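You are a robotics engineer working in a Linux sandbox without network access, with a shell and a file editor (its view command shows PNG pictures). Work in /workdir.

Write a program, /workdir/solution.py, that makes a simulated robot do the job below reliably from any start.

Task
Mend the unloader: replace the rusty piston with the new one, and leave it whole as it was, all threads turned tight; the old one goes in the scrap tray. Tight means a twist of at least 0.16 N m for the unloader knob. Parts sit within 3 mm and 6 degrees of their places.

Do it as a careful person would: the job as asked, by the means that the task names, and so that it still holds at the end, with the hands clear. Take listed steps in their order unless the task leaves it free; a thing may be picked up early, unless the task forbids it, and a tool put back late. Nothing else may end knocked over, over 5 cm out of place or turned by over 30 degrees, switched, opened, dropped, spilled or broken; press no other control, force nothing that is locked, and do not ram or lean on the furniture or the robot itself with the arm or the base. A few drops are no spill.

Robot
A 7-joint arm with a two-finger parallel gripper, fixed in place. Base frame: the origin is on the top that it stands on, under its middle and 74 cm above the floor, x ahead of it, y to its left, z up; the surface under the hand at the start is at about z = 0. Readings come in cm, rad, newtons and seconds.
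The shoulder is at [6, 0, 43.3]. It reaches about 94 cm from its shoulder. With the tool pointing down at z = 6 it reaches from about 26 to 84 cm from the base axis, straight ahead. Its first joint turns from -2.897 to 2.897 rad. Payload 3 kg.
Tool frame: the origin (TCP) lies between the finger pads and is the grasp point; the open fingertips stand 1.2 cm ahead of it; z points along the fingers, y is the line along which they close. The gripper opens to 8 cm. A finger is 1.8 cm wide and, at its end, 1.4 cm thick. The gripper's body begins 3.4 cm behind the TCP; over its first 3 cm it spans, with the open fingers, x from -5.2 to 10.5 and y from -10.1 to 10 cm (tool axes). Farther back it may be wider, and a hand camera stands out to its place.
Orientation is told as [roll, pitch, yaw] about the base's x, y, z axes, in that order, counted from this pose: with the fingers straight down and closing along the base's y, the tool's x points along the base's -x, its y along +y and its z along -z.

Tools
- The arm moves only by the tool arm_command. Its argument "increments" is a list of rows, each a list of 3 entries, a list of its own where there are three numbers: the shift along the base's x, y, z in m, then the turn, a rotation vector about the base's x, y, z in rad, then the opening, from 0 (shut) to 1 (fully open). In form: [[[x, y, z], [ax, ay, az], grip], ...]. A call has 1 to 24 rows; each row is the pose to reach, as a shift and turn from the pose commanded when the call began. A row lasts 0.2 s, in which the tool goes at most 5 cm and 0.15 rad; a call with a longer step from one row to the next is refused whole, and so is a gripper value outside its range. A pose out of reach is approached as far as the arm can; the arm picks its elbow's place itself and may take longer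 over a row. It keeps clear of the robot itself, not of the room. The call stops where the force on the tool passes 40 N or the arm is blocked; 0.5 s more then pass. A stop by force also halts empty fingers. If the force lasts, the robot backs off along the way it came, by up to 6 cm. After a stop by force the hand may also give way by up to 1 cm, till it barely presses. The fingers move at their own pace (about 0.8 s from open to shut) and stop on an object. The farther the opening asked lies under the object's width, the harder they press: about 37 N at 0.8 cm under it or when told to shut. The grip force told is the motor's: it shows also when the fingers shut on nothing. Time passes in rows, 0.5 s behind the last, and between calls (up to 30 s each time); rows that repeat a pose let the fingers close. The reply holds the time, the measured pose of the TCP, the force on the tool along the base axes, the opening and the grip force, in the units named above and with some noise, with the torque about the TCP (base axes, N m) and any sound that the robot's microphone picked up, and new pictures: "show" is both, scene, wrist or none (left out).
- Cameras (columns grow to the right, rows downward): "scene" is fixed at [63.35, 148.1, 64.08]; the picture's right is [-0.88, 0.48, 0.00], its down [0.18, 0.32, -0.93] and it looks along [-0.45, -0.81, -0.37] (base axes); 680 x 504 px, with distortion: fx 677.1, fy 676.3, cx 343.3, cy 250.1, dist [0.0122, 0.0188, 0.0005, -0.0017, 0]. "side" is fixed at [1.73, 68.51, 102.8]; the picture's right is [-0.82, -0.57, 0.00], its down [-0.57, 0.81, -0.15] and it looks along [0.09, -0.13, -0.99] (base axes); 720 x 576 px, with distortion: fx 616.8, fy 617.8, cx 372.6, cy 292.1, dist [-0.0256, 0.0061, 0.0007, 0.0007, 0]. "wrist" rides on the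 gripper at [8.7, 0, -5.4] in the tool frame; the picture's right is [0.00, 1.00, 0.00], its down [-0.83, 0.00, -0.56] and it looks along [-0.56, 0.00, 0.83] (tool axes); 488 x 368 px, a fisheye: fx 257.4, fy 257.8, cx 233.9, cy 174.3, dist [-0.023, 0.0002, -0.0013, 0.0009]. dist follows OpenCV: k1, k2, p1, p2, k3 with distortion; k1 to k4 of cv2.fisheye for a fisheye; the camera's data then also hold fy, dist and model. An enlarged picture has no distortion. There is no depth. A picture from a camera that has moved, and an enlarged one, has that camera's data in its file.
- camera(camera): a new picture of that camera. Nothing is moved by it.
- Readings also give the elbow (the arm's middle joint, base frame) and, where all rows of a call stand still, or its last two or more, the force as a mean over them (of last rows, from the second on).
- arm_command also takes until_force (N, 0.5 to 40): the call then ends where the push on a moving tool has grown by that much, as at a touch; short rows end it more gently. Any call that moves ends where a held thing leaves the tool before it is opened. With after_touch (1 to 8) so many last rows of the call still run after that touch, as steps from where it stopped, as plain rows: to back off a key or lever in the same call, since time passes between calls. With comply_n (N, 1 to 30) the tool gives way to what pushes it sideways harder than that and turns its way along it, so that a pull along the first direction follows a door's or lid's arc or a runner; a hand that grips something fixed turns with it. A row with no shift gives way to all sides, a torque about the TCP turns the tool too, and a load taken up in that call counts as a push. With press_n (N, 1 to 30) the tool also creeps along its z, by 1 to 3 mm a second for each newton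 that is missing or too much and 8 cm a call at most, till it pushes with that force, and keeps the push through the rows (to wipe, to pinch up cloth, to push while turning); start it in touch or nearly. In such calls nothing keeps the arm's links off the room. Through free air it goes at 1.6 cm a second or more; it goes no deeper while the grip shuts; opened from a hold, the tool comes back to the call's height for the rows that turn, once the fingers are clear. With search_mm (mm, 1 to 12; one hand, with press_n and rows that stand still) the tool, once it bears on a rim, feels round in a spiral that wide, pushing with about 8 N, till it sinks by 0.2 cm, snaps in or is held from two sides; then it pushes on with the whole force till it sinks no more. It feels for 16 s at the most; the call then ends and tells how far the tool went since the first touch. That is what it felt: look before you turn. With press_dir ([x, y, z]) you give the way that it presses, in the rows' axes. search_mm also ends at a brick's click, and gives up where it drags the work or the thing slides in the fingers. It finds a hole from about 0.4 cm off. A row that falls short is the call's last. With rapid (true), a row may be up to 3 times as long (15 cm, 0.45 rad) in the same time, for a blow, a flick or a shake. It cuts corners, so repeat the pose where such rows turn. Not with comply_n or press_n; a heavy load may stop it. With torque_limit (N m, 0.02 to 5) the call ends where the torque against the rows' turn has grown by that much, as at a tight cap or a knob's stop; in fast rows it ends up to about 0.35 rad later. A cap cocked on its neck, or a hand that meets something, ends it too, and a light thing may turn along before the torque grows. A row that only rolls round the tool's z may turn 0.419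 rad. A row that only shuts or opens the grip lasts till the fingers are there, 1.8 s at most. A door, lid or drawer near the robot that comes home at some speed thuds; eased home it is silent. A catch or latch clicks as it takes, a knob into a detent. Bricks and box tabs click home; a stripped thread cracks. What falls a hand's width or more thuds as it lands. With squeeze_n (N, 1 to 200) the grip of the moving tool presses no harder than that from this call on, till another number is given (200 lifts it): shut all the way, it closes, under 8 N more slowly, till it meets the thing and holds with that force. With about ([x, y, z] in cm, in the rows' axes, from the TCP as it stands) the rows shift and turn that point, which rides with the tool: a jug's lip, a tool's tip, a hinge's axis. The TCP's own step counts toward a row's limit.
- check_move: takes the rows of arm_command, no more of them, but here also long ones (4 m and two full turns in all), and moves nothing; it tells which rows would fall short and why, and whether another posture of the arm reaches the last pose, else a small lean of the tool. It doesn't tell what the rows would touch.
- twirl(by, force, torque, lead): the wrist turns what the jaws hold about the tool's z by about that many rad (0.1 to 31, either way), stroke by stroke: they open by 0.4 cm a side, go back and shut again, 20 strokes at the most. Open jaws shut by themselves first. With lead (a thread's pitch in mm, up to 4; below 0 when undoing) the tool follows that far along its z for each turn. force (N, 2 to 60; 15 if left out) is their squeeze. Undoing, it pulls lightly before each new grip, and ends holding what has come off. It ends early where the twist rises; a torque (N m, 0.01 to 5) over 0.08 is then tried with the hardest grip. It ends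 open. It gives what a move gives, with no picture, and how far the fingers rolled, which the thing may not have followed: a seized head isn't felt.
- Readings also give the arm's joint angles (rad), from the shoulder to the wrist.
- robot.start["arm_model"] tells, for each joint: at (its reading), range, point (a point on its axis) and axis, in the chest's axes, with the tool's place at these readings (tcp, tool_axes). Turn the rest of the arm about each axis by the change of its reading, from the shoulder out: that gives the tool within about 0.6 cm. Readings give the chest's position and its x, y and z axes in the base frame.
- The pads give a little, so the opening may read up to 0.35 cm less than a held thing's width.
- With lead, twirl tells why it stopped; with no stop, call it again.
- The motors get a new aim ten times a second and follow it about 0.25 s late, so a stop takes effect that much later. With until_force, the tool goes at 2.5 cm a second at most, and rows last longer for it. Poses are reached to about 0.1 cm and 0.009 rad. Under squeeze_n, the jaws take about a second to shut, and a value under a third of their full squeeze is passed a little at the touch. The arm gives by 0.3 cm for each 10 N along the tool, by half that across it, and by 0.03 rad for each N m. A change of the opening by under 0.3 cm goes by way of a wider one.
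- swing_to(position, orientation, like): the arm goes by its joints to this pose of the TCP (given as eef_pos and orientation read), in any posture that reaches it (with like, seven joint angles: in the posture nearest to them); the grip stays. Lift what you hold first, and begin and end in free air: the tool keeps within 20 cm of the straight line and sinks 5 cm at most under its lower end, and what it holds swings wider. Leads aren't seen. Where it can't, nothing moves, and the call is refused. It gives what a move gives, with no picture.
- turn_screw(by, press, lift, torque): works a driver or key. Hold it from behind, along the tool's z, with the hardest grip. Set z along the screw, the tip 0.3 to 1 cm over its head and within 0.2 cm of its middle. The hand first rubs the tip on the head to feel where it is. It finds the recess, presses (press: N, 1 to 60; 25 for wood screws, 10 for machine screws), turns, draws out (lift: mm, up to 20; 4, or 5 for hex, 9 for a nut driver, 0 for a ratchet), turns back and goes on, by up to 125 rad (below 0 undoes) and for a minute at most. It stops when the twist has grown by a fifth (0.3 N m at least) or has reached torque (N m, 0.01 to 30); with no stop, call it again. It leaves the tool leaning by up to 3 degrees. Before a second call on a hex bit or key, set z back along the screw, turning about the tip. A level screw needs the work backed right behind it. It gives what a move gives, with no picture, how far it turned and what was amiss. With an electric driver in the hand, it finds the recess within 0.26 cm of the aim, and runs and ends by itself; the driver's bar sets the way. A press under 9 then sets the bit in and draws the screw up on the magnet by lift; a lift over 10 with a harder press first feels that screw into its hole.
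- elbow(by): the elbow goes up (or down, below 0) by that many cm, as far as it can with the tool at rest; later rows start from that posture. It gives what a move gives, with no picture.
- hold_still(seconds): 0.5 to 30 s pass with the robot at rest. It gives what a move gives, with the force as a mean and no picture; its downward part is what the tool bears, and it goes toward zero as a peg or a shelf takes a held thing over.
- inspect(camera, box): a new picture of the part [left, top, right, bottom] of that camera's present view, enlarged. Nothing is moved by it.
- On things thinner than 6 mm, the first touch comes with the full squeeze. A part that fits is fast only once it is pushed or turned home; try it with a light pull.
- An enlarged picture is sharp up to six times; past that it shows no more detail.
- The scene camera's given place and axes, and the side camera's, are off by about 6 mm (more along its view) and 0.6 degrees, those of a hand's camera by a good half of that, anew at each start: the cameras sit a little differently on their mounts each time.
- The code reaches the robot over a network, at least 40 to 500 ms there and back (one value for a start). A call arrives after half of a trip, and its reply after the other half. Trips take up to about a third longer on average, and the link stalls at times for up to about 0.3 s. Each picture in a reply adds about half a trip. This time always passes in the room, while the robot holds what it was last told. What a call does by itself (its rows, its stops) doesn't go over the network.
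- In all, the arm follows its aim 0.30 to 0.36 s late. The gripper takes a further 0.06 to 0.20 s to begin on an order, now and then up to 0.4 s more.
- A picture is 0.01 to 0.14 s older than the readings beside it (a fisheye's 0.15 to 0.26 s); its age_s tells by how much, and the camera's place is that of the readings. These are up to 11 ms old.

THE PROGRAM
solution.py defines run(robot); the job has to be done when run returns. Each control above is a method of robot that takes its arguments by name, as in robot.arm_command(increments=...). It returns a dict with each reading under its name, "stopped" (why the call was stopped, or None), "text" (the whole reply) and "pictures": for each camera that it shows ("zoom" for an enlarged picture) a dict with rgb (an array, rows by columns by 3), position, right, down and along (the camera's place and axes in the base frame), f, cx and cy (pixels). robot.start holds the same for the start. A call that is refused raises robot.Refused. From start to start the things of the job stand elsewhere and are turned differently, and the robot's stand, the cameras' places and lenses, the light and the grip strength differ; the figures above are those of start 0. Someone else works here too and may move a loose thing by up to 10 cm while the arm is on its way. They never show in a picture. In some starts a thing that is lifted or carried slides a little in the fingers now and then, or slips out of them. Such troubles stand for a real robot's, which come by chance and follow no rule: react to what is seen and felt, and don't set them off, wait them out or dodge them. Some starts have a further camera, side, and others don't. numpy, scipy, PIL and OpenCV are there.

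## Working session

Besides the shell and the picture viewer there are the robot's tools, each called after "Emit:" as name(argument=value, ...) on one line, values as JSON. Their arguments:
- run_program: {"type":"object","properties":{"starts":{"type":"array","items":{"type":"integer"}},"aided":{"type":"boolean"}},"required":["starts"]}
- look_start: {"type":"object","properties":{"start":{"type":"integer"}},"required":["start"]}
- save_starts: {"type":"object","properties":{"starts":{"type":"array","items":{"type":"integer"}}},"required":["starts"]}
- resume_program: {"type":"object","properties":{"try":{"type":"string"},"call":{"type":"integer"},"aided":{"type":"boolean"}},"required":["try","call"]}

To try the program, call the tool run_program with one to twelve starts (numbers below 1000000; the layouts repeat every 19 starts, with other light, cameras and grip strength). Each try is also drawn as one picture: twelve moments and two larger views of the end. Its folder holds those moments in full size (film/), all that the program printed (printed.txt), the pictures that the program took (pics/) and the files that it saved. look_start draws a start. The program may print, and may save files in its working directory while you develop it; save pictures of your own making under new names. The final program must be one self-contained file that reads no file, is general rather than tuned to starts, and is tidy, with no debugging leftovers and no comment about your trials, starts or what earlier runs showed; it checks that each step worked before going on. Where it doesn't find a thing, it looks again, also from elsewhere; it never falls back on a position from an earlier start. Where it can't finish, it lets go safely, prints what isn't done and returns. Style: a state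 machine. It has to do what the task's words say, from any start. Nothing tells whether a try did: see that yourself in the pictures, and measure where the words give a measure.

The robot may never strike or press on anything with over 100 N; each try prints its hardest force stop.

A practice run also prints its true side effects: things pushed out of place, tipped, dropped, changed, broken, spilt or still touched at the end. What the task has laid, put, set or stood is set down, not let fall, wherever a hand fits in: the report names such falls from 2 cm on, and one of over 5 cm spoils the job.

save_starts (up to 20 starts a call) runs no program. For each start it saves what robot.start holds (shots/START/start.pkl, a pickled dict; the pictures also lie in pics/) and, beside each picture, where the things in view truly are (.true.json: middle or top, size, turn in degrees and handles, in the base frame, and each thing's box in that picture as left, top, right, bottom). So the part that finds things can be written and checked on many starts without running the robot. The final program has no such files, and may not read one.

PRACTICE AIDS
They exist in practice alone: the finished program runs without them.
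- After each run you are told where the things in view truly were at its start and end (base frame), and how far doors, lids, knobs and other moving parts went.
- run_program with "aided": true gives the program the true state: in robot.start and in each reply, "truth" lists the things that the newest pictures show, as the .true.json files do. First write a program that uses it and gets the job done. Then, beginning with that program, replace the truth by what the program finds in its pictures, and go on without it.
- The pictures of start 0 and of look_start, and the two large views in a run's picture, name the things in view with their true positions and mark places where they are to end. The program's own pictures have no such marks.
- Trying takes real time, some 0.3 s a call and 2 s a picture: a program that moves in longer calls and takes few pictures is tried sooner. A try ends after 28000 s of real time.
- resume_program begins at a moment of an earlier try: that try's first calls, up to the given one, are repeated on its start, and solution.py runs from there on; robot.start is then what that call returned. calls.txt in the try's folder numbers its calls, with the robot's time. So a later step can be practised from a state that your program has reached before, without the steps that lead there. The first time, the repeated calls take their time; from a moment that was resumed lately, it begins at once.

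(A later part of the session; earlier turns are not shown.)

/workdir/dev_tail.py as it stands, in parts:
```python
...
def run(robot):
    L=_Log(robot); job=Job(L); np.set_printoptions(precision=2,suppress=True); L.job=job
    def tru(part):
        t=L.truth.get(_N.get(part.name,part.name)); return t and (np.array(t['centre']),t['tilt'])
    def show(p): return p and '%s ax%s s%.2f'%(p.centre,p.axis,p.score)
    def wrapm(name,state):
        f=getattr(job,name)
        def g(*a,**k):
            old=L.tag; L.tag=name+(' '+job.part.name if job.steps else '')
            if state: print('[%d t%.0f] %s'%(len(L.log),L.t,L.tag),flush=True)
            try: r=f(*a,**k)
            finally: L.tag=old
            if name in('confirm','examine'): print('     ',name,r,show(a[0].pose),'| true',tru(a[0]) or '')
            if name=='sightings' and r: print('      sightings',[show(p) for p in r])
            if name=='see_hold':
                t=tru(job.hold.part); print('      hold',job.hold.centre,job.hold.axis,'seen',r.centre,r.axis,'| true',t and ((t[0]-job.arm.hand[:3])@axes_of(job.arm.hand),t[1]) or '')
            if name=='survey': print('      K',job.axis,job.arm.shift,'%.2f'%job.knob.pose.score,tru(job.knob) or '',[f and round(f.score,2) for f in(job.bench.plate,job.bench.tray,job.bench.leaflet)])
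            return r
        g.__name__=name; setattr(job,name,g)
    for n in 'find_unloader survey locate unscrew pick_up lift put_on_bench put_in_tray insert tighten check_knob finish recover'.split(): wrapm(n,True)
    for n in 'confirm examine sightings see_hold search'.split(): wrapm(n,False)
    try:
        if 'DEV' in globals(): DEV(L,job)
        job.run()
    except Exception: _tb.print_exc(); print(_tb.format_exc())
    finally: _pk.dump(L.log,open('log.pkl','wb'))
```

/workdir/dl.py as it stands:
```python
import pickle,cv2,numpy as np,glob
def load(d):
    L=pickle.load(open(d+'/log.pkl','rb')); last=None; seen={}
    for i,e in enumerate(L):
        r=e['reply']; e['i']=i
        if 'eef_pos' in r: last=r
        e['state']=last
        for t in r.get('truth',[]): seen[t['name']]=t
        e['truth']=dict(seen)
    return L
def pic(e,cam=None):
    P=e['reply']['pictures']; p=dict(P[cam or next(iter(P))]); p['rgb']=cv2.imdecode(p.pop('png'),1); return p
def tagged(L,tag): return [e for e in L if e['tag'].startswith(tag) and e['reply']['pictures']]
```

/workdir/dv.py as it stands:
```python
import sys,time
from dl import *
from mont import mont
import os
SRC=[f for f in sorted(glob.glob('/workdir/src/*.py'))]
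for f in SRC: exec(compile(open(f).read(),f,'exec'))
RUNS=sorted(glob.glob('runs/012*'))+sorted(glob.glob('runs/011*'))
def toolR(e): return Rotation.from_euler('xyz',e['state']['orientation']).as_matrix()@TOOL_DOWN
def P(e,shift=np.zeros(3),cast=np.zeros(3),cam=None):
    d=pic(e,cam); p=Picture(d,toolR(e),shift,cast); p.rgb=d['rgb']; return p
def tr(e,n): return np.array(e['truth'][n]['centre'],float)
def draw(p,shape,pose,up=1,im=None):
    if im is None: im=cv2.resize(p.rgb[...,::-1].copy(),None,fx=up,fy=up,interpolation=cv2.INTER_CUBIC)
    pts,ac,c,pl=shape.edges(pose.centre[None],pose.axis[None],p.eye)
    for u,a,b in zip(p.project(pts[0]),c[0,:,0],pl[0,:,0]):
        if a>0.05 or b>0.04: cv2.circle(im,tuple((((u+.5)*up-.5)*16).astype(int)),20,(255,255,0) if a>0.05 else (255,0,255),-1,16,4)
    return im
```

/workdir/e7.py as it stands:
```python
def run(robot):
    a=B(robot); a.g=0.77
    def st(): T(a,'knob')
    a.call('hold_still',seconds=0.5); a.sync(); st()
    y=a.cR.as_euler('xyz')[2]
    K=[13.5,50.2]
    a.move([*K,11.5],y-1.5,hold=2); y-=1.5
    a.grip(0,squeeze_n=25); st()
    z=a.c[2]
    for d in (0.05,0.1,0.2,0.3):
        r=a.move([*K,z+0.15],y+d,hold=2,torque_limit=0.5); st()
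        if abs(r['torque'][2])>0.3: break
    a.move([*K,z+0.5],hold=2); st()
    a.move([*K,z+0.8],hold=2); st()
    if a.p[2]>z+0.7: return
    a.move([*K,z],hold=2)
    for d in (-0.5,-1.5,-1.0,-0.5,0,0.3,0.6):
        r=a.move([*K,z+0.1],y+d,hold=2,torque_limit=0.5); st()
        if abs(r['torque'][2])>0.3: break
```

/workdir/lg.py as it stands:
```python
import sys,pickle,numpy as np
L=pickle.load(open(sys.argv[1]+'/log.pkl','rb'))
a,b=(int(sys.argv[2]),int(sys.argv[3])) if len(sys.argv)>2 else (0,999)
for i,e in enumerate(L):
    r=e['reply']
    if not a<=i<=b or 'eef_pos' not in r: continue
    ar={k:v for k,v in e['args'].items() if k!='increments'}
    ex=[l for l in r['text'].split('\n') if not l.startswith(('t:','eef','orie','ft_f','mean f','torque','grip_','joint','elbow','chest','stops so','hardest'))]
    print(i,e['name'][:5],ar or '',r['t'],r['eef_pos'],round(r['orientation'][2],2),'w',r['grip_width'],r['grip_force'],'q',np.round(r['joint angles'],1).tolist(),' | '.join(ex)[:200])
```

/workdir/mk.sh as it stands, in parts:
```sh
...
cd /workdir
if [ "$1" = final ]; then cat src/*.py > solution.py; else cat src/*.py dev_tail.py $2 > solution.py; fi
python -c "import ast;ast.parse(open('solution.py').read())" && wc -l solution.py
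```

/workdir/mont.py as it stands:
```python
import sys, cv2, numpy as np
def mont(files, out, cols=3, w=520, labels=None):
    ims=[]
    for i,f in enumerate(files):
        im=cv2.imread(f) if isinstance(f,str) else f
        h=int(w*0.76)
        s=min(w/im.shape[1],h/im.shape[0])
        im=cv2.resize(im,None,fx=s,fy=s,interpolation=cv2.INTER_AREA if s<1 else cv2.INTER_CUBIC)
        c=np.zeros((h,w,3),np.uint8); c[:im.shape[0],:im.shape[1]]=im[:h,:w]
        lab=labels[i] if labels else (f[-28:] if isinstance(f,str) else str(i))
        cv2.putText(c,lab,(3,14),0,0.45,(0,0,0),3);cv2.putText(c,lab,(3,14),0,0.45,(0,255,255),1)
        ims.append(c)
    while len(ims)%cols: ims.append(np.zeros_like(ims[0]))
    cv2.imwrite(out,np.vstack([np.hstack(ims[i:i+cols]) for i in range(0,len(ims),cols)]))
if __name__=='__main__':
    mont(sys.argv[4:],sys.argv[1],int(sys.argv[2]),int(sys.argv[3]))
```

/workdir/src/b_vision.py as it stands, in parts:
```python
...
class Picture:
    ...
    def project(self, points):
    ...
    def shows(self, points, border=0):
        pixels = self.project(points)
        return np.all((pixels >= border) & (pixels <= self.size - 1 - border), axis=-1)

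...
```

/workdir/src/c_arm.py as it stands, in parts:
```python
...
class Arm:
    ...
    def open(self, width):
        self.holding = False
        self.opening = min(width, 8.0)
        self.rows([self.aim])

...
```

Emit:
run_program(starts=[0,1,6,12], aided=true)

```text
start 0: the program ran to its end; ended at 43 s after 32 calls; force stops 0; side effects: none; picture: runs/013_start0/film.png
truly, at the start (base frame, cm): new piston middle [4.2, 58.8, 2.5], turned -85.0 degrees; unloader knob middle [13.5, 50.2, 9.7], turned -135.0 degrees; scrap top [3.2, 37.1, 0.4], turned -138.0 degrees; unloader leaflet middle [40.2, 25.8, 13.3], turned -135.0 degrees; scrap tray middle [3.2, 37.1, 1.6], turned -138.0 degrees; manifold nut middle [35.4, 65.3, 1.0], turned 90.0 degrees; manifold nut middle [31.1, 69.9, 1.0], turned 65.0 degrees
truly, at the end (base frame, cm): new piston middle [4.2, 58.8, 2.5], turned -85.0 degrees; unloader knob middle [13.5, 50.2, 9.7], turned -135.0 degrees; scrap top [3.2, 37.1, 0.4], turned -138.0 degrees; scrap tray middle [3.2, 37.1, 1.6], turned -138.0 degrees; manifold nut middle [31.1, 69.9, 1.0], turned 65.0 degrees; manifold nut middle [35.4, 65.3, 1.0], turned 90.0 degrees; unloader leaflet middle [40.2, 25.8, 13.3], turned -135.0 degrees; seal housing middle [35.1, 73.9, 0.6], turned 50.0 degrees; water seal middle [39.3, 69.2, 0.5], turned 50.0 degrees; pump manifold middle [48.5, 66.1, 2.6], turned -132.0 degrees; water seal middle [43.4, 73.3, 0.5], turned 93.0 degrees; seal housing middle [39.2, 78.0, 0.6], turned 93.0 degrees
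[1 t0] find_unloader new piston
[5 t6] survey new piston
      K [13.52 50.13  0.  ] [-0.28  0.22  0.1 ] 0.57 (array([13.5, 50.2,  9.7]), 0) [0.45, 0.7, 0.43]
[25 t35] locate new piston
      sightings ['[ 4.18 58.62  2.5 ] ax[0. 0. 1.] s0.33']
Traceback (most recent call last):
  File "solution.py", line 1531, in run
    job.run()
    ~~~~~~~^^
  File "solution.py", line 1002, in run
    state = state()
  File "solution.py", line 1518, in g
    try: r=f(*a,**k)
           ~^^^^^^^^
  File "solution.py", line 1077, in locate
    self.search(part)
    ~~~~~~~~~~~^^^^^^
  File "solution.py", line 1518, in g
    try: r=f(*a,**k)
           ~^^^^^^^^
  File "solution.py", line 1481, in search
    if self.confirm(part) or self.examine(part, pose.centre, 1.5):
       ~~~~~~~~~~~~^^^^^^
  File "solution.py", line 1518, in g
    try: r=f(*a,**k)
           ~^^^^^^^^
  File "solution.py", line 1405, in confirm
    if apart(self.arm.aim, expected.centre) > 1.5 or not 0.45 < slant < 1.0 or abs(self.arm.aim[4]) > 0.2:
       ~~~~~^^^^^^^^^^^^^^^^^^^^^^^^^^^^^^^
  File "solution.py", line 46, in apart
    return np.linalg.norm((np.asarray(a) - b)[..., :2], axis=-1)
                           ~~~~~~~~~~~~~~^~~
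ValueError: operands could not be broadcast together with shapes (6,) (3,) 
Traceback (most recent call last):
  File "solution.py", line 1531, in run
    job.run()
    ~~~~~~~^^
  File "solution.py", line 1002, in run
    state = state()
  File "solution.py", line 1518, in g
    try: r=f(*a,**k)
           ~^^^^^^^^
  File "solution.py", line 1077, in locate
    self.search(part)
    ~~~~~~~~~~~^^^^^^
  File "solution.py", line 1518, in g
    try: r=f(*a,**k)
           ~^^^^^^^^
  File "solution.py", line 1481, in search
    if self.confirm(part) or self.examine(part, pose.centre, 1.5):
       ~~~~~~~~~~~~^^^^^^
  File "solution.py", line 1518, in g
    try: r=f(*a,**k)
           ~^^^^^^^^
  File "solution.py", line 1405, in confirm
    if apart(self.arm.aim, expected.centre) > 1.5 or not 0.45 < slant < 1.0 or abs(self.arm.aim[4]) > 0.2:
       ~~~~~^^^^^^^^^^^^^^^^^^^^^^^^^^^^^^^
  File "solution.py", line 46, in apart
    return np.linalg.norm((np.asarray(a) - b)[..., :2], axis=-1)
                           ~~~~~~~~~~~~~~^~~
ValueError: operands could not be broadcast together with shapes (6,) (3,)

start 1: the program ran to its end; ended at 46 s after 28 calls; force stops 0; side effects: none; picture: runs/013_start1/film.png
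truly, at the start (base frame, cm): new piston middle [59.4, 12.6, 2.5], turned 71.0 degrees; unloader knob middle [50.0, 26.0, 9.7], turned 180.0 degrees; scrap top [33.5, 24.0, 0.4], turned 177.0 degrees; scrap tray middle [33.5, 24.0, 1.6], turned 177.0 degrees
truly, at the end (base frame, cm): new piston middle [59.4, 12.6, 2.5], turned 71.0 degrees; unloader knob middle [50.0, 26.0, 9.7], turned 180.0 degrees; scrap top [33.5, 24.0, 0.4], turned 177.0 degrees; scrap tray middle [33.5, 24.0, 1.6], turned 177.0 degrees; manifold nut middle [76.4, 27.5, 1.0], turned 20.0 degrees; manifold nut middle [76.2, 21.2, 1.0], turned 45.0 degrees; unloader leaflet middle [41.2, -6.5, 13.3], turned -165.0 degrees; seal housing middle [82.1, 27.5, 0.6], turned 5.0 degrees; water seal middle [81.7, 21.2, 0.5], turned 5.0 degrees; pump manifold middle [86.0, 12.5, 2.6], turned -177.0 degrees; water seal middle [87.5, 21.2, 0.5], turned 48.0 degrees; seal housing middle [87.9, 27.5, 0.6], turned 48.0 degrees
[1 t0] find_unloader new piston
[5 t5] survey new piston
      K [50.08 25.99  0.  ] [ 0.3  0.1 -0.6] 0.58 (array([50. , 26. ,  9.7]), 0) [0.55, 0.73, 0.4]
[25 t39] locate new piston
      sightings ['[59.5  12.59  2.5 ] ax[0. 0. 1.] s0.34']
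Traceback (most recent call last):
  File "solution.py", line 1531, in run
    job.run()
    ~~~~~~~^^
  File "solution.py", line 1002, in run
    state = state()
  File "solution.py", line 1518, in g
    try: r=f(*a,**k)
           ~^^^^^^^^
  File "solution.py", line 1077, in locate
    self.search(part)
    ~~~~~~~~~~~^^^^^^
  File "solution.py", line 1518, in g
    try: r=f(*a,**k)
           ~^^^^^^^^
  File "solution.py", line 1481, in search
    if self.confirm(part) or self.examine(part, pose.centre, 1.5):
       ~~~~~~~~~~~~^^^^^^
  File "solution.py", line 1518, in g
    try: r=f(*a,**k)
           ~^^^^^^^^
  File "solution.py", line 1405, in confirm
    if apart(self.arm.aim, expected.centre) > 1.5 or not 0.45 < slant < 1.0 or abs(self.arm.aim[4]) > 0.2:
       ~~~~~^^^^^^^^^^^^^^^^^^^^^^^^^^^^^^^
  File "solution.py", line 46, in apart
    return np.linalg.norm((np.asarray(a) - b)[..., :2], axis=-1)
                           ~~~~~~~~~~~~~~^~~
ValueError: operands could not be broadcast together with shapes (6,) (3,) 
Traceback (most recent call last):
  File "solution.py", line 1531, in run
    job.run()
    ~~~~~~~^^
  File "solution.py", line 1002, in run
    state = state()
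  File "solution.py", line 1518, in g
    try: r=f(*a,**k)
           ~^^^^^^^^
  File "solution.py", line 1077, in locate
    self.search(part)
    ~~~~~~~~~~~^^^^^^
  File "solution.py", line 1518, in g
    try: r=f(*a,**k)
           ~^^^^^^^^
  File "solution.py", line 1481, in search
    if self.confirm(part) or self.examine(part, pose.centre, 1.5):
       ~~~~~~~~~~~~^^^^^^
  File "solution.py", line 1518, in g
    try: r=f(*a,**k)
           ~^^^^^^^^
  File "solution.py", line 1405, in confirm
    if apart(self.arm.aim, expected.centre) > 1.5 or not 0.45 < slant < 1.0 or abs(self.arm.aim[4]) > 0.2:
       ~~~~~^^^^^^^^^^^^^^^^^^^^^^^^^^^^^^^
  File "solution.py", line 46, in apart
    return np.linalg.norm((np.asarray(a) - b)[..., :2], axis=-1)
                           ~~~~~~~~~~~~~~^~~
ValueError: operands could not be broadcast together with shapes (6,) (3,)

start 6: the program ran to its end; ended at 76 s after 61 calls; force stops 0; side effects: none; picture: runs/013_start6/film.png
truly, at the start (base frame, cm): new piston middle [57.0, -27.6, 2.5], turned 100.0 degrees; unloader knob middle [53.7, -16.9, 9.7], turned 135.0 degrees; scrap top [40.7, -6.7, 0.4], turned 132.0 degrees; scrap tray middle [40.7, -6.7, 1.6], turned 132.0 degrees
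truly, at the end (base frame, cm): new piston middle [57.0, -27.6, 2.5], turned 100.0 degrees; unloader knob middle [53.7, -16.9, 9.7], turned 135.0 degrees; scrap top [40.7, -6.7, 0.4], turned 132.0 degrees; unloader leaflet middle [33.2, -29.8, 13.3], turned 150.0 degrees; manifold nut middle [68.9, -38.9, 1.0], turned 0.0 degrees; manifold nut middle [73.5, -34.5, 1.0], turned -25.0 degrees; water seal middle [72.8, -42.8, 0.5], turned -40.0 degrees; pump manifold middle [69.7, -51.9, 2.6], turned 138.0 degrees; seal housing middle [77.5, -38.6, 0.6], turned -40.0 degrees; scrap tray middle [40.7, -6.7, 1.6], turned 132.0 degrees; water seal middle [76.9, -46.9, 0.5], turned 3.0 degrees; seal housing middle [81.6, -42.7, 0.6], turned 3.0 degrees; water seal middle [81.0, -51.0, 0.5], turned -28.0 degrees; seal housing middle [85.7, -46.8, 0.6], turned -28.0 degrees
[1 t0] find_unloader new piston
[5 t6] survey new piston
      K [ 53.74 -17.     0.  ] [ 0.29  0.17 -0.34] 0.57 (array([ 53.7, -16.9,   9.7]), 0) [0.37, 0.72, 0.47]
[25 t36] locate new piston
      examine False None | true (array([ 57. , -27.6,   2.5]), 0)
stopped, as the new piston was not found; not done: new piston to the bench, knob to the bench, spring to the bench, rusty piston to the tray, new piston to the unloader, spring to the unloader, knob to the unloader, tightening the knob

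start 12: the program ran to its end; ended at 55 s after 29 calls; force stops 0; side effects: none; picture: runs/013_start12/film.png
truly, at the start (base frame, cm): new piston middle [54.9, 5.6, 2.5], turned 65.0 degrees; unloader knob middle [40.0, 16.0, 9.7], turned 180.0 degrees; scrap top [23.5, 14.0, 0.4], turned 177.0 degrees; manifold nut middle [66.4, 17.5, 1.0], turned 20.0 degrees; manifold nut middle [66.2, 11.2, 1.0], turned 45.0 degrees; unloader leaflet middle [39.5, -11.5, 13.3], turned 172.0 degrees; seal housing middle [72.1, 17.5, 0.6], turned 5.0 degrees; water seal middle [71.7, 11.2, 0.5], turned 5.0 degrees; scrap tray middle [23.5, 14.0, 1.6], turned 177.0 degrees; pump manifold middle [76.0, 2.5, 2.6], turned -177.0 degrees; seal housing middle [77.9, 17.5, 0.6], turned 48.0 degrees; water seal middle [77.5, 11.2, 0.5], turned 48.0 degrees
truly, at the end (base frame, cm): new piston middle [54.9, 5.6, 2.5], turned 65.0 degrees; unloader knob middle [40.0, 16.0, 9.7], turned 180.0 degrees; scrap top [23.5, 14.0, 0.4], turned 177.0 degrees; scrap tray middle [23.5, 14.0, 1.6], turned 177.0 degrees; unloader leaflet middle [39.5, -11.5, 13.3], turned 172.0 degrees; manifold nut middle [66.4, 17.5, 1.0], turned 20.0 degrees; manifold nut middle [66.2, 11.2, 1.0], turned 45.0 degrees; seal housing middle [72.1, 17.5, 0.6], turned 5.0 degrees; water seal middle [71.7, 11.2, 0.5], turned 5.0 degrees; pump manifold middle [76.0, 2.5, 2.6], turned -177.0 degrees; water seal middle [77.5, 11.2, 0.5], turned 48.0 degrees; seal housing middle [77.9, 17.5, 0.6], turned 48.0 degrees
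[1 t0] find_unloader new piston
[5 t5] survey new piston
      K [40.   15.95  0.  ] [-0.41  0.33  0.14] 0.59 (array([40. , 16. ,  9.7]), 0) [0.56, 0.71, 0.46]
[25 t46] locate new piston
      sightings ['[54.81  5.48  2.5 ] ax[0. 0. 1.] s0.38']
      sightings ['[54.8   5.48  2.5 ] ax[0. 0. 1.] s0.41']
Traceback (most recent call last):
  File "solution.py", line 1531, in run
    job.run()
    ~~~~~~~^^
  File "solution.py", line 1002, in run
    state = state()
  File "solution.py", line 1518, in g
    try: r=f(*a,**k)
           ~^^^^^^^^
  File "solution.py", line 1077, in locate
    self.search(part)
    ~~~~~~~~~~~^^^^^^
  File "solution.py", line 1518, in g
    try: r=f(*a,**k)
           ~^^^^^^^^
  File "solution.py", line 1481, in search
    if self.confirm(part) or self.examine(part, pose.centre, 1.5):
       ~~~~~~~~~~~~^^^^^^
  File "solution.py", line 1518, in g
    try: r=f(*a,**k)
           ~^^^^^^^^
  File "solution.py", line 1405, in confirm
    if apart(self.arm.aim, expected.centre) > 1.5 or not 0.45 < slant < 1.0 or abs(self.arm.aim[4]) > 0.2:
       ~~~~~^^^^^^^^^^^^^^^^^^^^^^^^^^^^^^^
  File "solution.py", line 46, in apart
    return np.linalg.norm((np.asarray(a) - b)[..., :2], axis=-1)
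                           ~~~~~~~~~~~~~~^~~
ValueError: operands could not be broadcast together with shapes (6,) (3,) 
Traceback (most recent call last):
  File "solution.py", line 1531, in run
    job.run()
    ~~~~~~~^^
  File "solution.py", line 1002, in run
    state = state()
  File "solution.py", line 1518, in g
    try: r=f(*a,**k)
           ~^^^^^^^^
  File "solution.py", line 1077, in locate
    self.search(part)
    ~~~~~~~~~~~^^^^^^
  File "solution.py", line 1518, in g
    try: r=f(*a,**k)
           ~^^^^^^^^
  File "solution.py", line 1481, in search
    if self.confirm(part) or self.examine(part, pose.centre, 1.5):
       ~~~~~~~~~~~~^^^^^^
  File "solution.py", line 1518, in g
    try: r=f(*a,**k)
           ~^^^^^^^^
  File "solution.py", line 1405, in confirm
    if apart(self.arm.aim, expected.centre) > 1.5 or not 0.45 < slant < 1.0 or abs(self.arm.aim[4]) > 0.2:
       ~~~~~^^^^^^^^^^^^^^^^^^^^^^^^^^^^^^^
  File "solution.py", line 46, in apart
    return np.linalg.norm((np.asarray(a) - b)[..., :2], axis=-1)
                           ~~~~~~~~~~~~~~^~~
ValueError: operands could not be broadcast together with shapes (6,) (3,)
```

```bash
cd /workdir; python - <<'E'
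import re
s=open('src/a_head.py').read()
s=s.replace("np.linalg.norm((np.asarray(a) - b)[..., :2], axis=-1)","np.linalg.norm(a[..., :2] - b[..., :2], axis=-1)")
open('src/a_head.py','w').write(s)
s=open('dev_tail.py').read()
s=s.replace("except Exception: _tb.print_exc(); print(_tb.format_exc())","except Exception: print('CRASH',_tb.format_exc(limit=-4))")
open('dev_tail.py','w').write(s)
E
python lg.py runs/013_start6 0 70; cat > t11.py <<'E'
from dv import *
L=load(sys.argv[1]); tag=sys.argv[2]
es=tagged(L,tag)
mont([pic(e)['rgb'][...,::-1].copy() for e in es][:int(sys.argv[3]) if len(sys.argv)>3 else 24],'v/m.png',6,320,[str(e['i'])+e['tag'] for e in es])
E
python t11.py runs/013_start6 s 30
```

```text
0 start  0.0 [45.47, 10.5, 33.04] 0.0 w 7.97 0.1 q [0.2, -0.3, 0.0, 2.6, 0.0, 0.8, 0.2] 
1 arm_c  1.6 [45.48, 10.48, 33.04] 0.0 w 7.97 0.1 q [0.2, -0.3, 0.0, 2.6, 0.0, 0.8, 0.2] 
2 arm_c  2.9 [45.48, 10.48, 33.04] 0.0 w 7.97 0.1 q [0.2, -0.3, 0.0, 2.6, 0.0, 0.8, 0.2] 
3 arm_c  5.8 [53.97, -16.69, 33.09] -0.34 w 7.97 0.1 q [-0.1, 0.0, -0.3, 2.3, 0.0, 0.8, -0.0] 
5 swing {'position': [53.8957824631567, -17.431142913234115, 30.0], 'orientation': [0.0, 0.0, -1.7488310751930973], 'like': [-0.34914355359435056, 0.07752417777655893, 0.0, 2.3451333114860864, 2.5594210457668023e-05, 0.7188138713097825, 1.3993598227998356]} 8.9 [53.88, -17.38, 29.99] -1.75 w 7.97 0.0 q [-0.2, 0.1, -0.1, 2.3, 0.0, 0.7, 1.4] 
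6 hold_ {'seconds': 0.5} 10.0 [53.88, -17.38, 30.0] -1.75 w 7.97 0.1 q [-0.2, 0.1, -0.1, 2.3, 0.0, 0.7, 1.4] 
8 swing {'position': [53.8957824631567, -17.431142913234115, 30.0], 'orientation': [0.0, 0.0, -0.3154977418597644], 'like': [-0.34925683773366434, 0.07748197351317228, 0.0, 2.3451898207332262, 2.5590411145442877e-05, 0.718799566325987, -0.034086794269929596]} 13.0 [53.9, -17.47, 29.99] -0.32 w 7.97 0.0 q [-0.3, 0.1, -0.1, 2.3, 0.0, 0.7, -0.0] 
9 hold_ {'seconds': 0.5} 14.1 [53.9, -17.48, 29.99] -0.32 w 7.97 0.0 q [-0.3, 0.1, -0.1, 2.3, 0.0, 0.7, -0.0] 
11 swing {'position': [53.8957824631567, -17.431142913234115, 30.0], 'orientation': [0.0, 0.0, 1.1178355914735691], 'like': [-0.34930419945936103, 0.07762351550744777, 0.0, 2.345000297298465, 2.5603152513488785e-05, 0.7188475477666142, -1.4674674906788754]} 17.1 [53.92, -17.43, 29.97] 1.11 w 7.97 0.0 q [-0.4, 0.1, 0.0, 2.3, -0.0, 0.7, -1.5] 
12 hold_ {'seconds': 0.5} 18.2 [53.92, -17.42, 29.97] 1.11 w 7.97 0.1 q [-0.4, 0.1, 0.0, 2.3, -0.0, 0.7, -1.5] 
14 swing {'position': [53.8957824631567, -17.431142913234115, 30.0], 'orientation': [0.0, 0.0, 2.5511689248069027], 'like': [-0.3492039071578244, 0.07770450053073484, 0.0, 2.3448918510334256, 2.5610441972714503e-05, 0.7188750090084475, -2.9007005324814505]} 21.2 [53.85, -17.45, 30.01] 2.55 w 7.97 0.1 q [-0.4, 0.1, 0.1, 2.3, -0.0, 0.7, -2.9] 
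15 hold_ {'seconds': 0.5} 22.3 [53.86, -17.43, 29.99] 2.55 w 7.97 0.1 q [-0.4, 0.1, 0.1, 2.3, -0.0, 0.7, -2.9] 
17 arm_c  24.6 [53.92, -17.05, 17.48] 2.55 w 7.97 0.1 q [-0.3, 0.4, 0.0, 2.4, -0.0, 0.4, -2.9] 
19 arm_c  28.3 [53.89, -17.09, 17.49] 1.11 w 7.97 0.1 q [-0.1, 0.4, -0.2, 2.4, 0.2, 0.4, -1.6] 
21 arm_c  32.0 [53.87, -17.05, 17.5] -0.31 w 7.97 0.1 q [0.2, 0.4, -0.5, 2.3, 0.5, 0.5, -0.4] 
23 arm_c  35.7 [53.89, -17.09, 17.49] -1.75 w 7.97 0.1 q [0.5, 0.5, -0.8, 2.3, 0.7, 0.5, 0.9] 
25 arm_c  40.6 [53.79, -17.0, 24.02] -1.02 w 7.97 0.0 q [0.5, 0.3, -0.8, 2.4, 0.4, 0.6, 0.4] 
29 arm_c  44.8 [53.81, -17.05, 23.97] 0.65 w 7.97 0.1 q [0.2, 0.2, -0.6, 2.4, 0.2, 0.6, -1.2] 
33 arm_c  48.9 [53.79, -17.01, 23.98] 2.08 w 7.97 0.0 q [0.0, 0.2, -0.3, 2.4, 0.1, 0.6, -2.5] 
37 arm_c  51.2 [53.64, -16.97, 13.92] 2.08 w 7.97 0.1 q [-0.0, 0.5, -0.3, 2.3, 0.3, 0.4, -2.7] 
39 arm_c  54.9 [53.74, -17.0, 13.99] 0.65 w 7.97 0.0 q [0.2, 0.5, -0.5, 2.3, 0.6, 0.4, -1.4] 
41 arm_c  58.3 [53.7, -16.99, 14.0] -0.55 w 7.97 0.0 q [0.5, 0.6, -0.7, 2.3, 0.9, 0.5, -0.4] 
43 arm_c  63.8 [67.7, -16.98, 24.03] -0.47 w 7.97 0.1 q [0.5, 0.7, -0.8, 1.8, 0.7, 0.9, -0.2] 
47 arm_c  66.7 [53.77, -2.99, 24.0] -0.5 w 7.97 0.1 q [1.1, 0.3, -1.1, 2.5, 0.5, 0.6, 0.1] 
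51 arm_c  69.7 [39.69, -16.97, 23.94] -0.43 w 7.97 0.1 q [1.6, 0.2, -2.0, 2.8, 0.4, 0.5, -0.3] 
55 arm_c  72.9 [53.67, -31.17, 23.94] -0.54 w 7.97 0.1 q [1.7, -0.5, -2.3, 2.1, -0.6, 0.8, 0.4] 
60 arm_c  74.7 [53.68, -31.14, 23.95] -0.54 w 7.97 0.0 q [1.7, -0.5, -2.3, 2.1, -0.6, 0.8, 0.4] 
61 arm_c {'until_force': 15} 75.7 [53.68, -31.14, 23.95] -0.54 w 7.97 0.1 q [1.7, -0.5, -2.3, 2.1, -0.6, 0.8, 0.4] 
```

View /workdir/v/m.png

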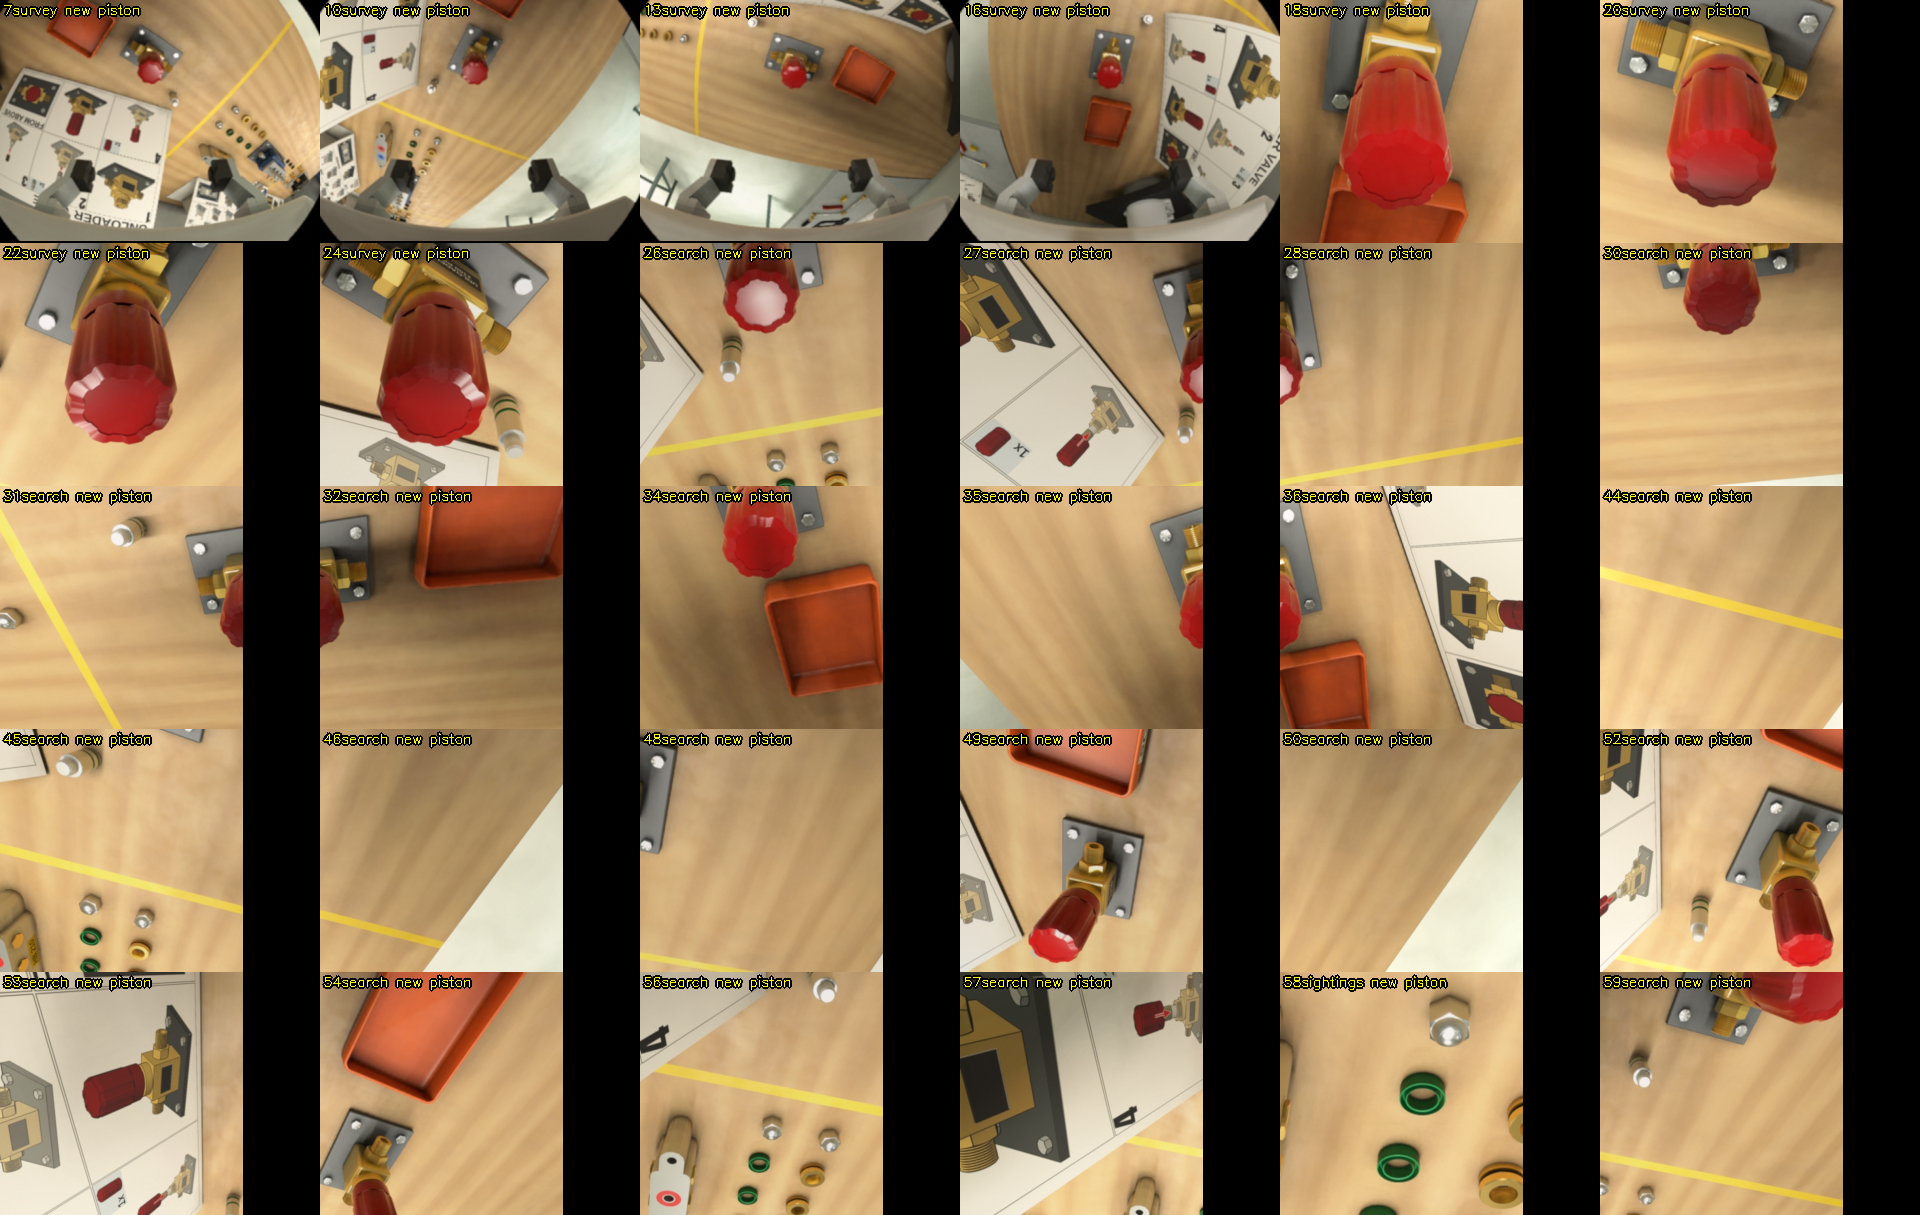

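```bash
cd /workdir; grep -n "elbow" lib1.py e8.py e7.py | head; python - <<'E'
from dl import *
for d in sorted(glob.glob('runs/012*')):
    L=load(d)
    for i,e in enumerate(L):
        if e['name']=='elbow':
            a=L[i-1]['state']; b=e['reply']
            print(d,i,e['args'],np.round(a['joint angles'],1),np.round(b['joint angles'],1),a['elbow'],b['elbow'],round(b['t']-a['t'],1),np.round(np.array(a['eef_pos'])-b['eef_pos'],2), b['text'].split('\n')[0][:80])
E
```

```text
lib1.py:9:        rest=[l for l in r['text'].split('\n') if not l.startswith(('chest','elbow','joint','ft_f' if 'mean force' in r else 'zzz'))]
e8.py:34:        d=s.p[:2]-[6,0]; d/=np.linalg.norm(d); e=np.array(s.last['elbow'][:2])-[6,0]; return d[0]*e[1]-d[1]*e[0]
e8.py:37:            b=s.side(); s.call('elbow',by=15); 
runs/012_start21 25 {'by': 15} [ 0.5 -0.8 -2.   2.4 -1.2  0.8 -0. ] [ 1.4 -0.3 -2.8  2.5 -0.3  0.4 -0.6] [-11.25, -18.72, 63.48] [5.35, -17.43, 71.11] 2.1 [-0.02 -0.02 -0.05] t: 40.3
runs/012_start21 94 {'by': 15} [ 1.1 -0.9 -2.2  1.9 -1.   0.9 -0.5] [ 1.6 -0.6 -2.7  2.  -0.4  0.7 -0.8] [0.09, -27.93, 58.74] [9.73, -24.76, 64.68] 1.8 [ 0.05  0.01 -0.03] t: 151.6
runs/012_start21 107 {'by': 15} [ 1.1 -0.4 -2.2  2.5 -0.8  0.5 -0.5] [ 1.4 -0.3 -2.6  2.5 -0.5  0.4 -0.7] [3.15, -18.89, 69.74] [8.03, -16.85, 71.43] 1.5 [-0.02  0.02  0.03] t: 171.1
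runs/012_start21 137 {'by': 15} [ 0.8 -0.9 -2.1  2.  -1.1  0.9 -0.6] [ 1.4 -0.5 -2.7  2.1 -0.4  0.6 -1. ] [-6.85, -25.47, 58.94] [6.46, -22.57, 66.8] 1.9 [-0.03  0.   -0.07] t: 211.1
runs/012_start21 155 {'by': 15} [ 1.  -0.5 -2.1  2.4 -0.9  0.6 -0.4] [ 1.3 -0.4 -2.5  2.5 -0.6  0.4 -0.7] [0.74, -20.71, 68.0] [7.03, -17.74, 70.75] 1.5 [0.05 0.03 0.  ] t: 235.6
runs/012_start21 173 {'by': 15} [ 1.2 -0.9 -2.2  1.9 -0.9  0.9 -0.6] [ 1.6 -0.6 -2.7  2.  -0.4  0.7 -0.9] [1.49, -27.63, 59.96] [10.65, -23.95, 64.96] 1.8 [-0.03  0.08 -0.06] t: 260.9
runs/012_start23 151 {'by': 15} [ 0.8  0.6  0.4  2.  -0.3  0.6 -0.9] [ 1.1  0.5  0.1  2.  -0.1  0.6 -1.1] [19.78, 19.64, 65.52] [16.38, 20.72, 66.23] 1.4 [-0.04  0.02  0.  ] t: 219.5
runs/012_start29 25 {'by': 15} [ 0.3  0.5 -0.6  2.3  0.6  0.5 -1.2] [ 0.2  0.4 -0.5  2.3  0.5  0.5 -1.1] [26.68, 2.04, 68.4] [26.28, 0.18, 69.0] 1.4 [-0.01 -0.01  0.  ] t: 40.9
runs/012_start29 94 {'by': 15} [ 0.   0.7 -0.3  1.8  0.3  0.7 -1.2] [ 0.   0.7 -0.3  1.8  0.3  0.7 -1.2] [32.52, -0.97, 62.94] [32.52, -0.97, 62.94] 1.2 [ 0.    0.   -0.01] t: 156.4
runs/012_start29 137 {'by': 15} [-2.   0.6  1.2  2.6 -1.1  0.6 -3.6] [-2.   0.6  1.2  2.6 -1.1  0.6 -3.6] [3.52, -21.46, 67.89] [3.84, -21.68, 67.59] 1.2 [-0.02 -0.02  0.01] t: 221.4
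runs/012_start31 25 {'by': 15} [ 2.2 -0.5 -2.   2.7 -1.1  0.5 -0. ] [ 2.5 -0.3 -2.2  2.7 -0.8  0.3 -0.2] [22.44, -9.66, 69.51] [20.71, -3.0, 72.15] 1.6 [ 0.   -0.01  0.03] t: 43.0
runs/012_start31 94 {'by': 15} [ 2.7 -0.7 -2.1  2.2 -1.   0.8 -0.3] [ 2.8 -0.6 -2.3  2.2 -0.8  0.7 -0.4] [31.41, -4.64, 63.71] [29.66, -1.63, 65.93] 1.4 [-0.01 -0.02 -0.01] t: 160.2
runs/012_start33 25 {'by': 15} [ 0.2  0.4 -0.7  2.4  0.6  0.4 -1.2] [ 0.1  0.4 -0.6  2.5  0.5  0.4 -1.2] [25.24, -1.0, 69.7] [24.44, -2.59, 70.02] 1.2 [-0.01  0.01  0.  ] t: 35.4
runs/012_start33 94 {'by': 15} [-0.   0.6 -0.3  1.9  0.3  0.7 -1.3] [-0.3  0.6 -0.   1.9  0.   0.6 -1.1] [31.06, -2.33, 64.36] [29.63, -7.29, 64.58] 1.4 [ 0.01  0.09 -0.03] t: 139.3
```

```bash
cd /workdir; cat > t12.py <<'E'
from dv import *
ims=[];labs=[]
for d in sorted(glob.glob('runs/013*'))+RUNS:
    L=load(d)
    es=[e for e in L if e['name']=='camera' and 'wrist' in e['reply']['pictures'] and e['state']['eef_pos'][2]>22][:5]
    n=0
    for e in es:
        if 'new piston' not in e['truth']: continue
        p=P(e); c=tr(e,'new piston')
        if not p.shows(c,25) or n>=3: continue
        u=p.project(c).astype(int); n+=1
        ims.append(cv2.resize(p.rgb[u[1]-24:u[1]+24,u[0]-24:u[0]+24,::-1],None,fx=3,fy=3,interpolation=cv2.INTER_CUBIC)); labs.append(d[5:8]+d[14:]+' %d'%e['i'])
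mont(ims,'v/m.png',10,190,labs)
E
python t12.py
```

```text
(no output)
```

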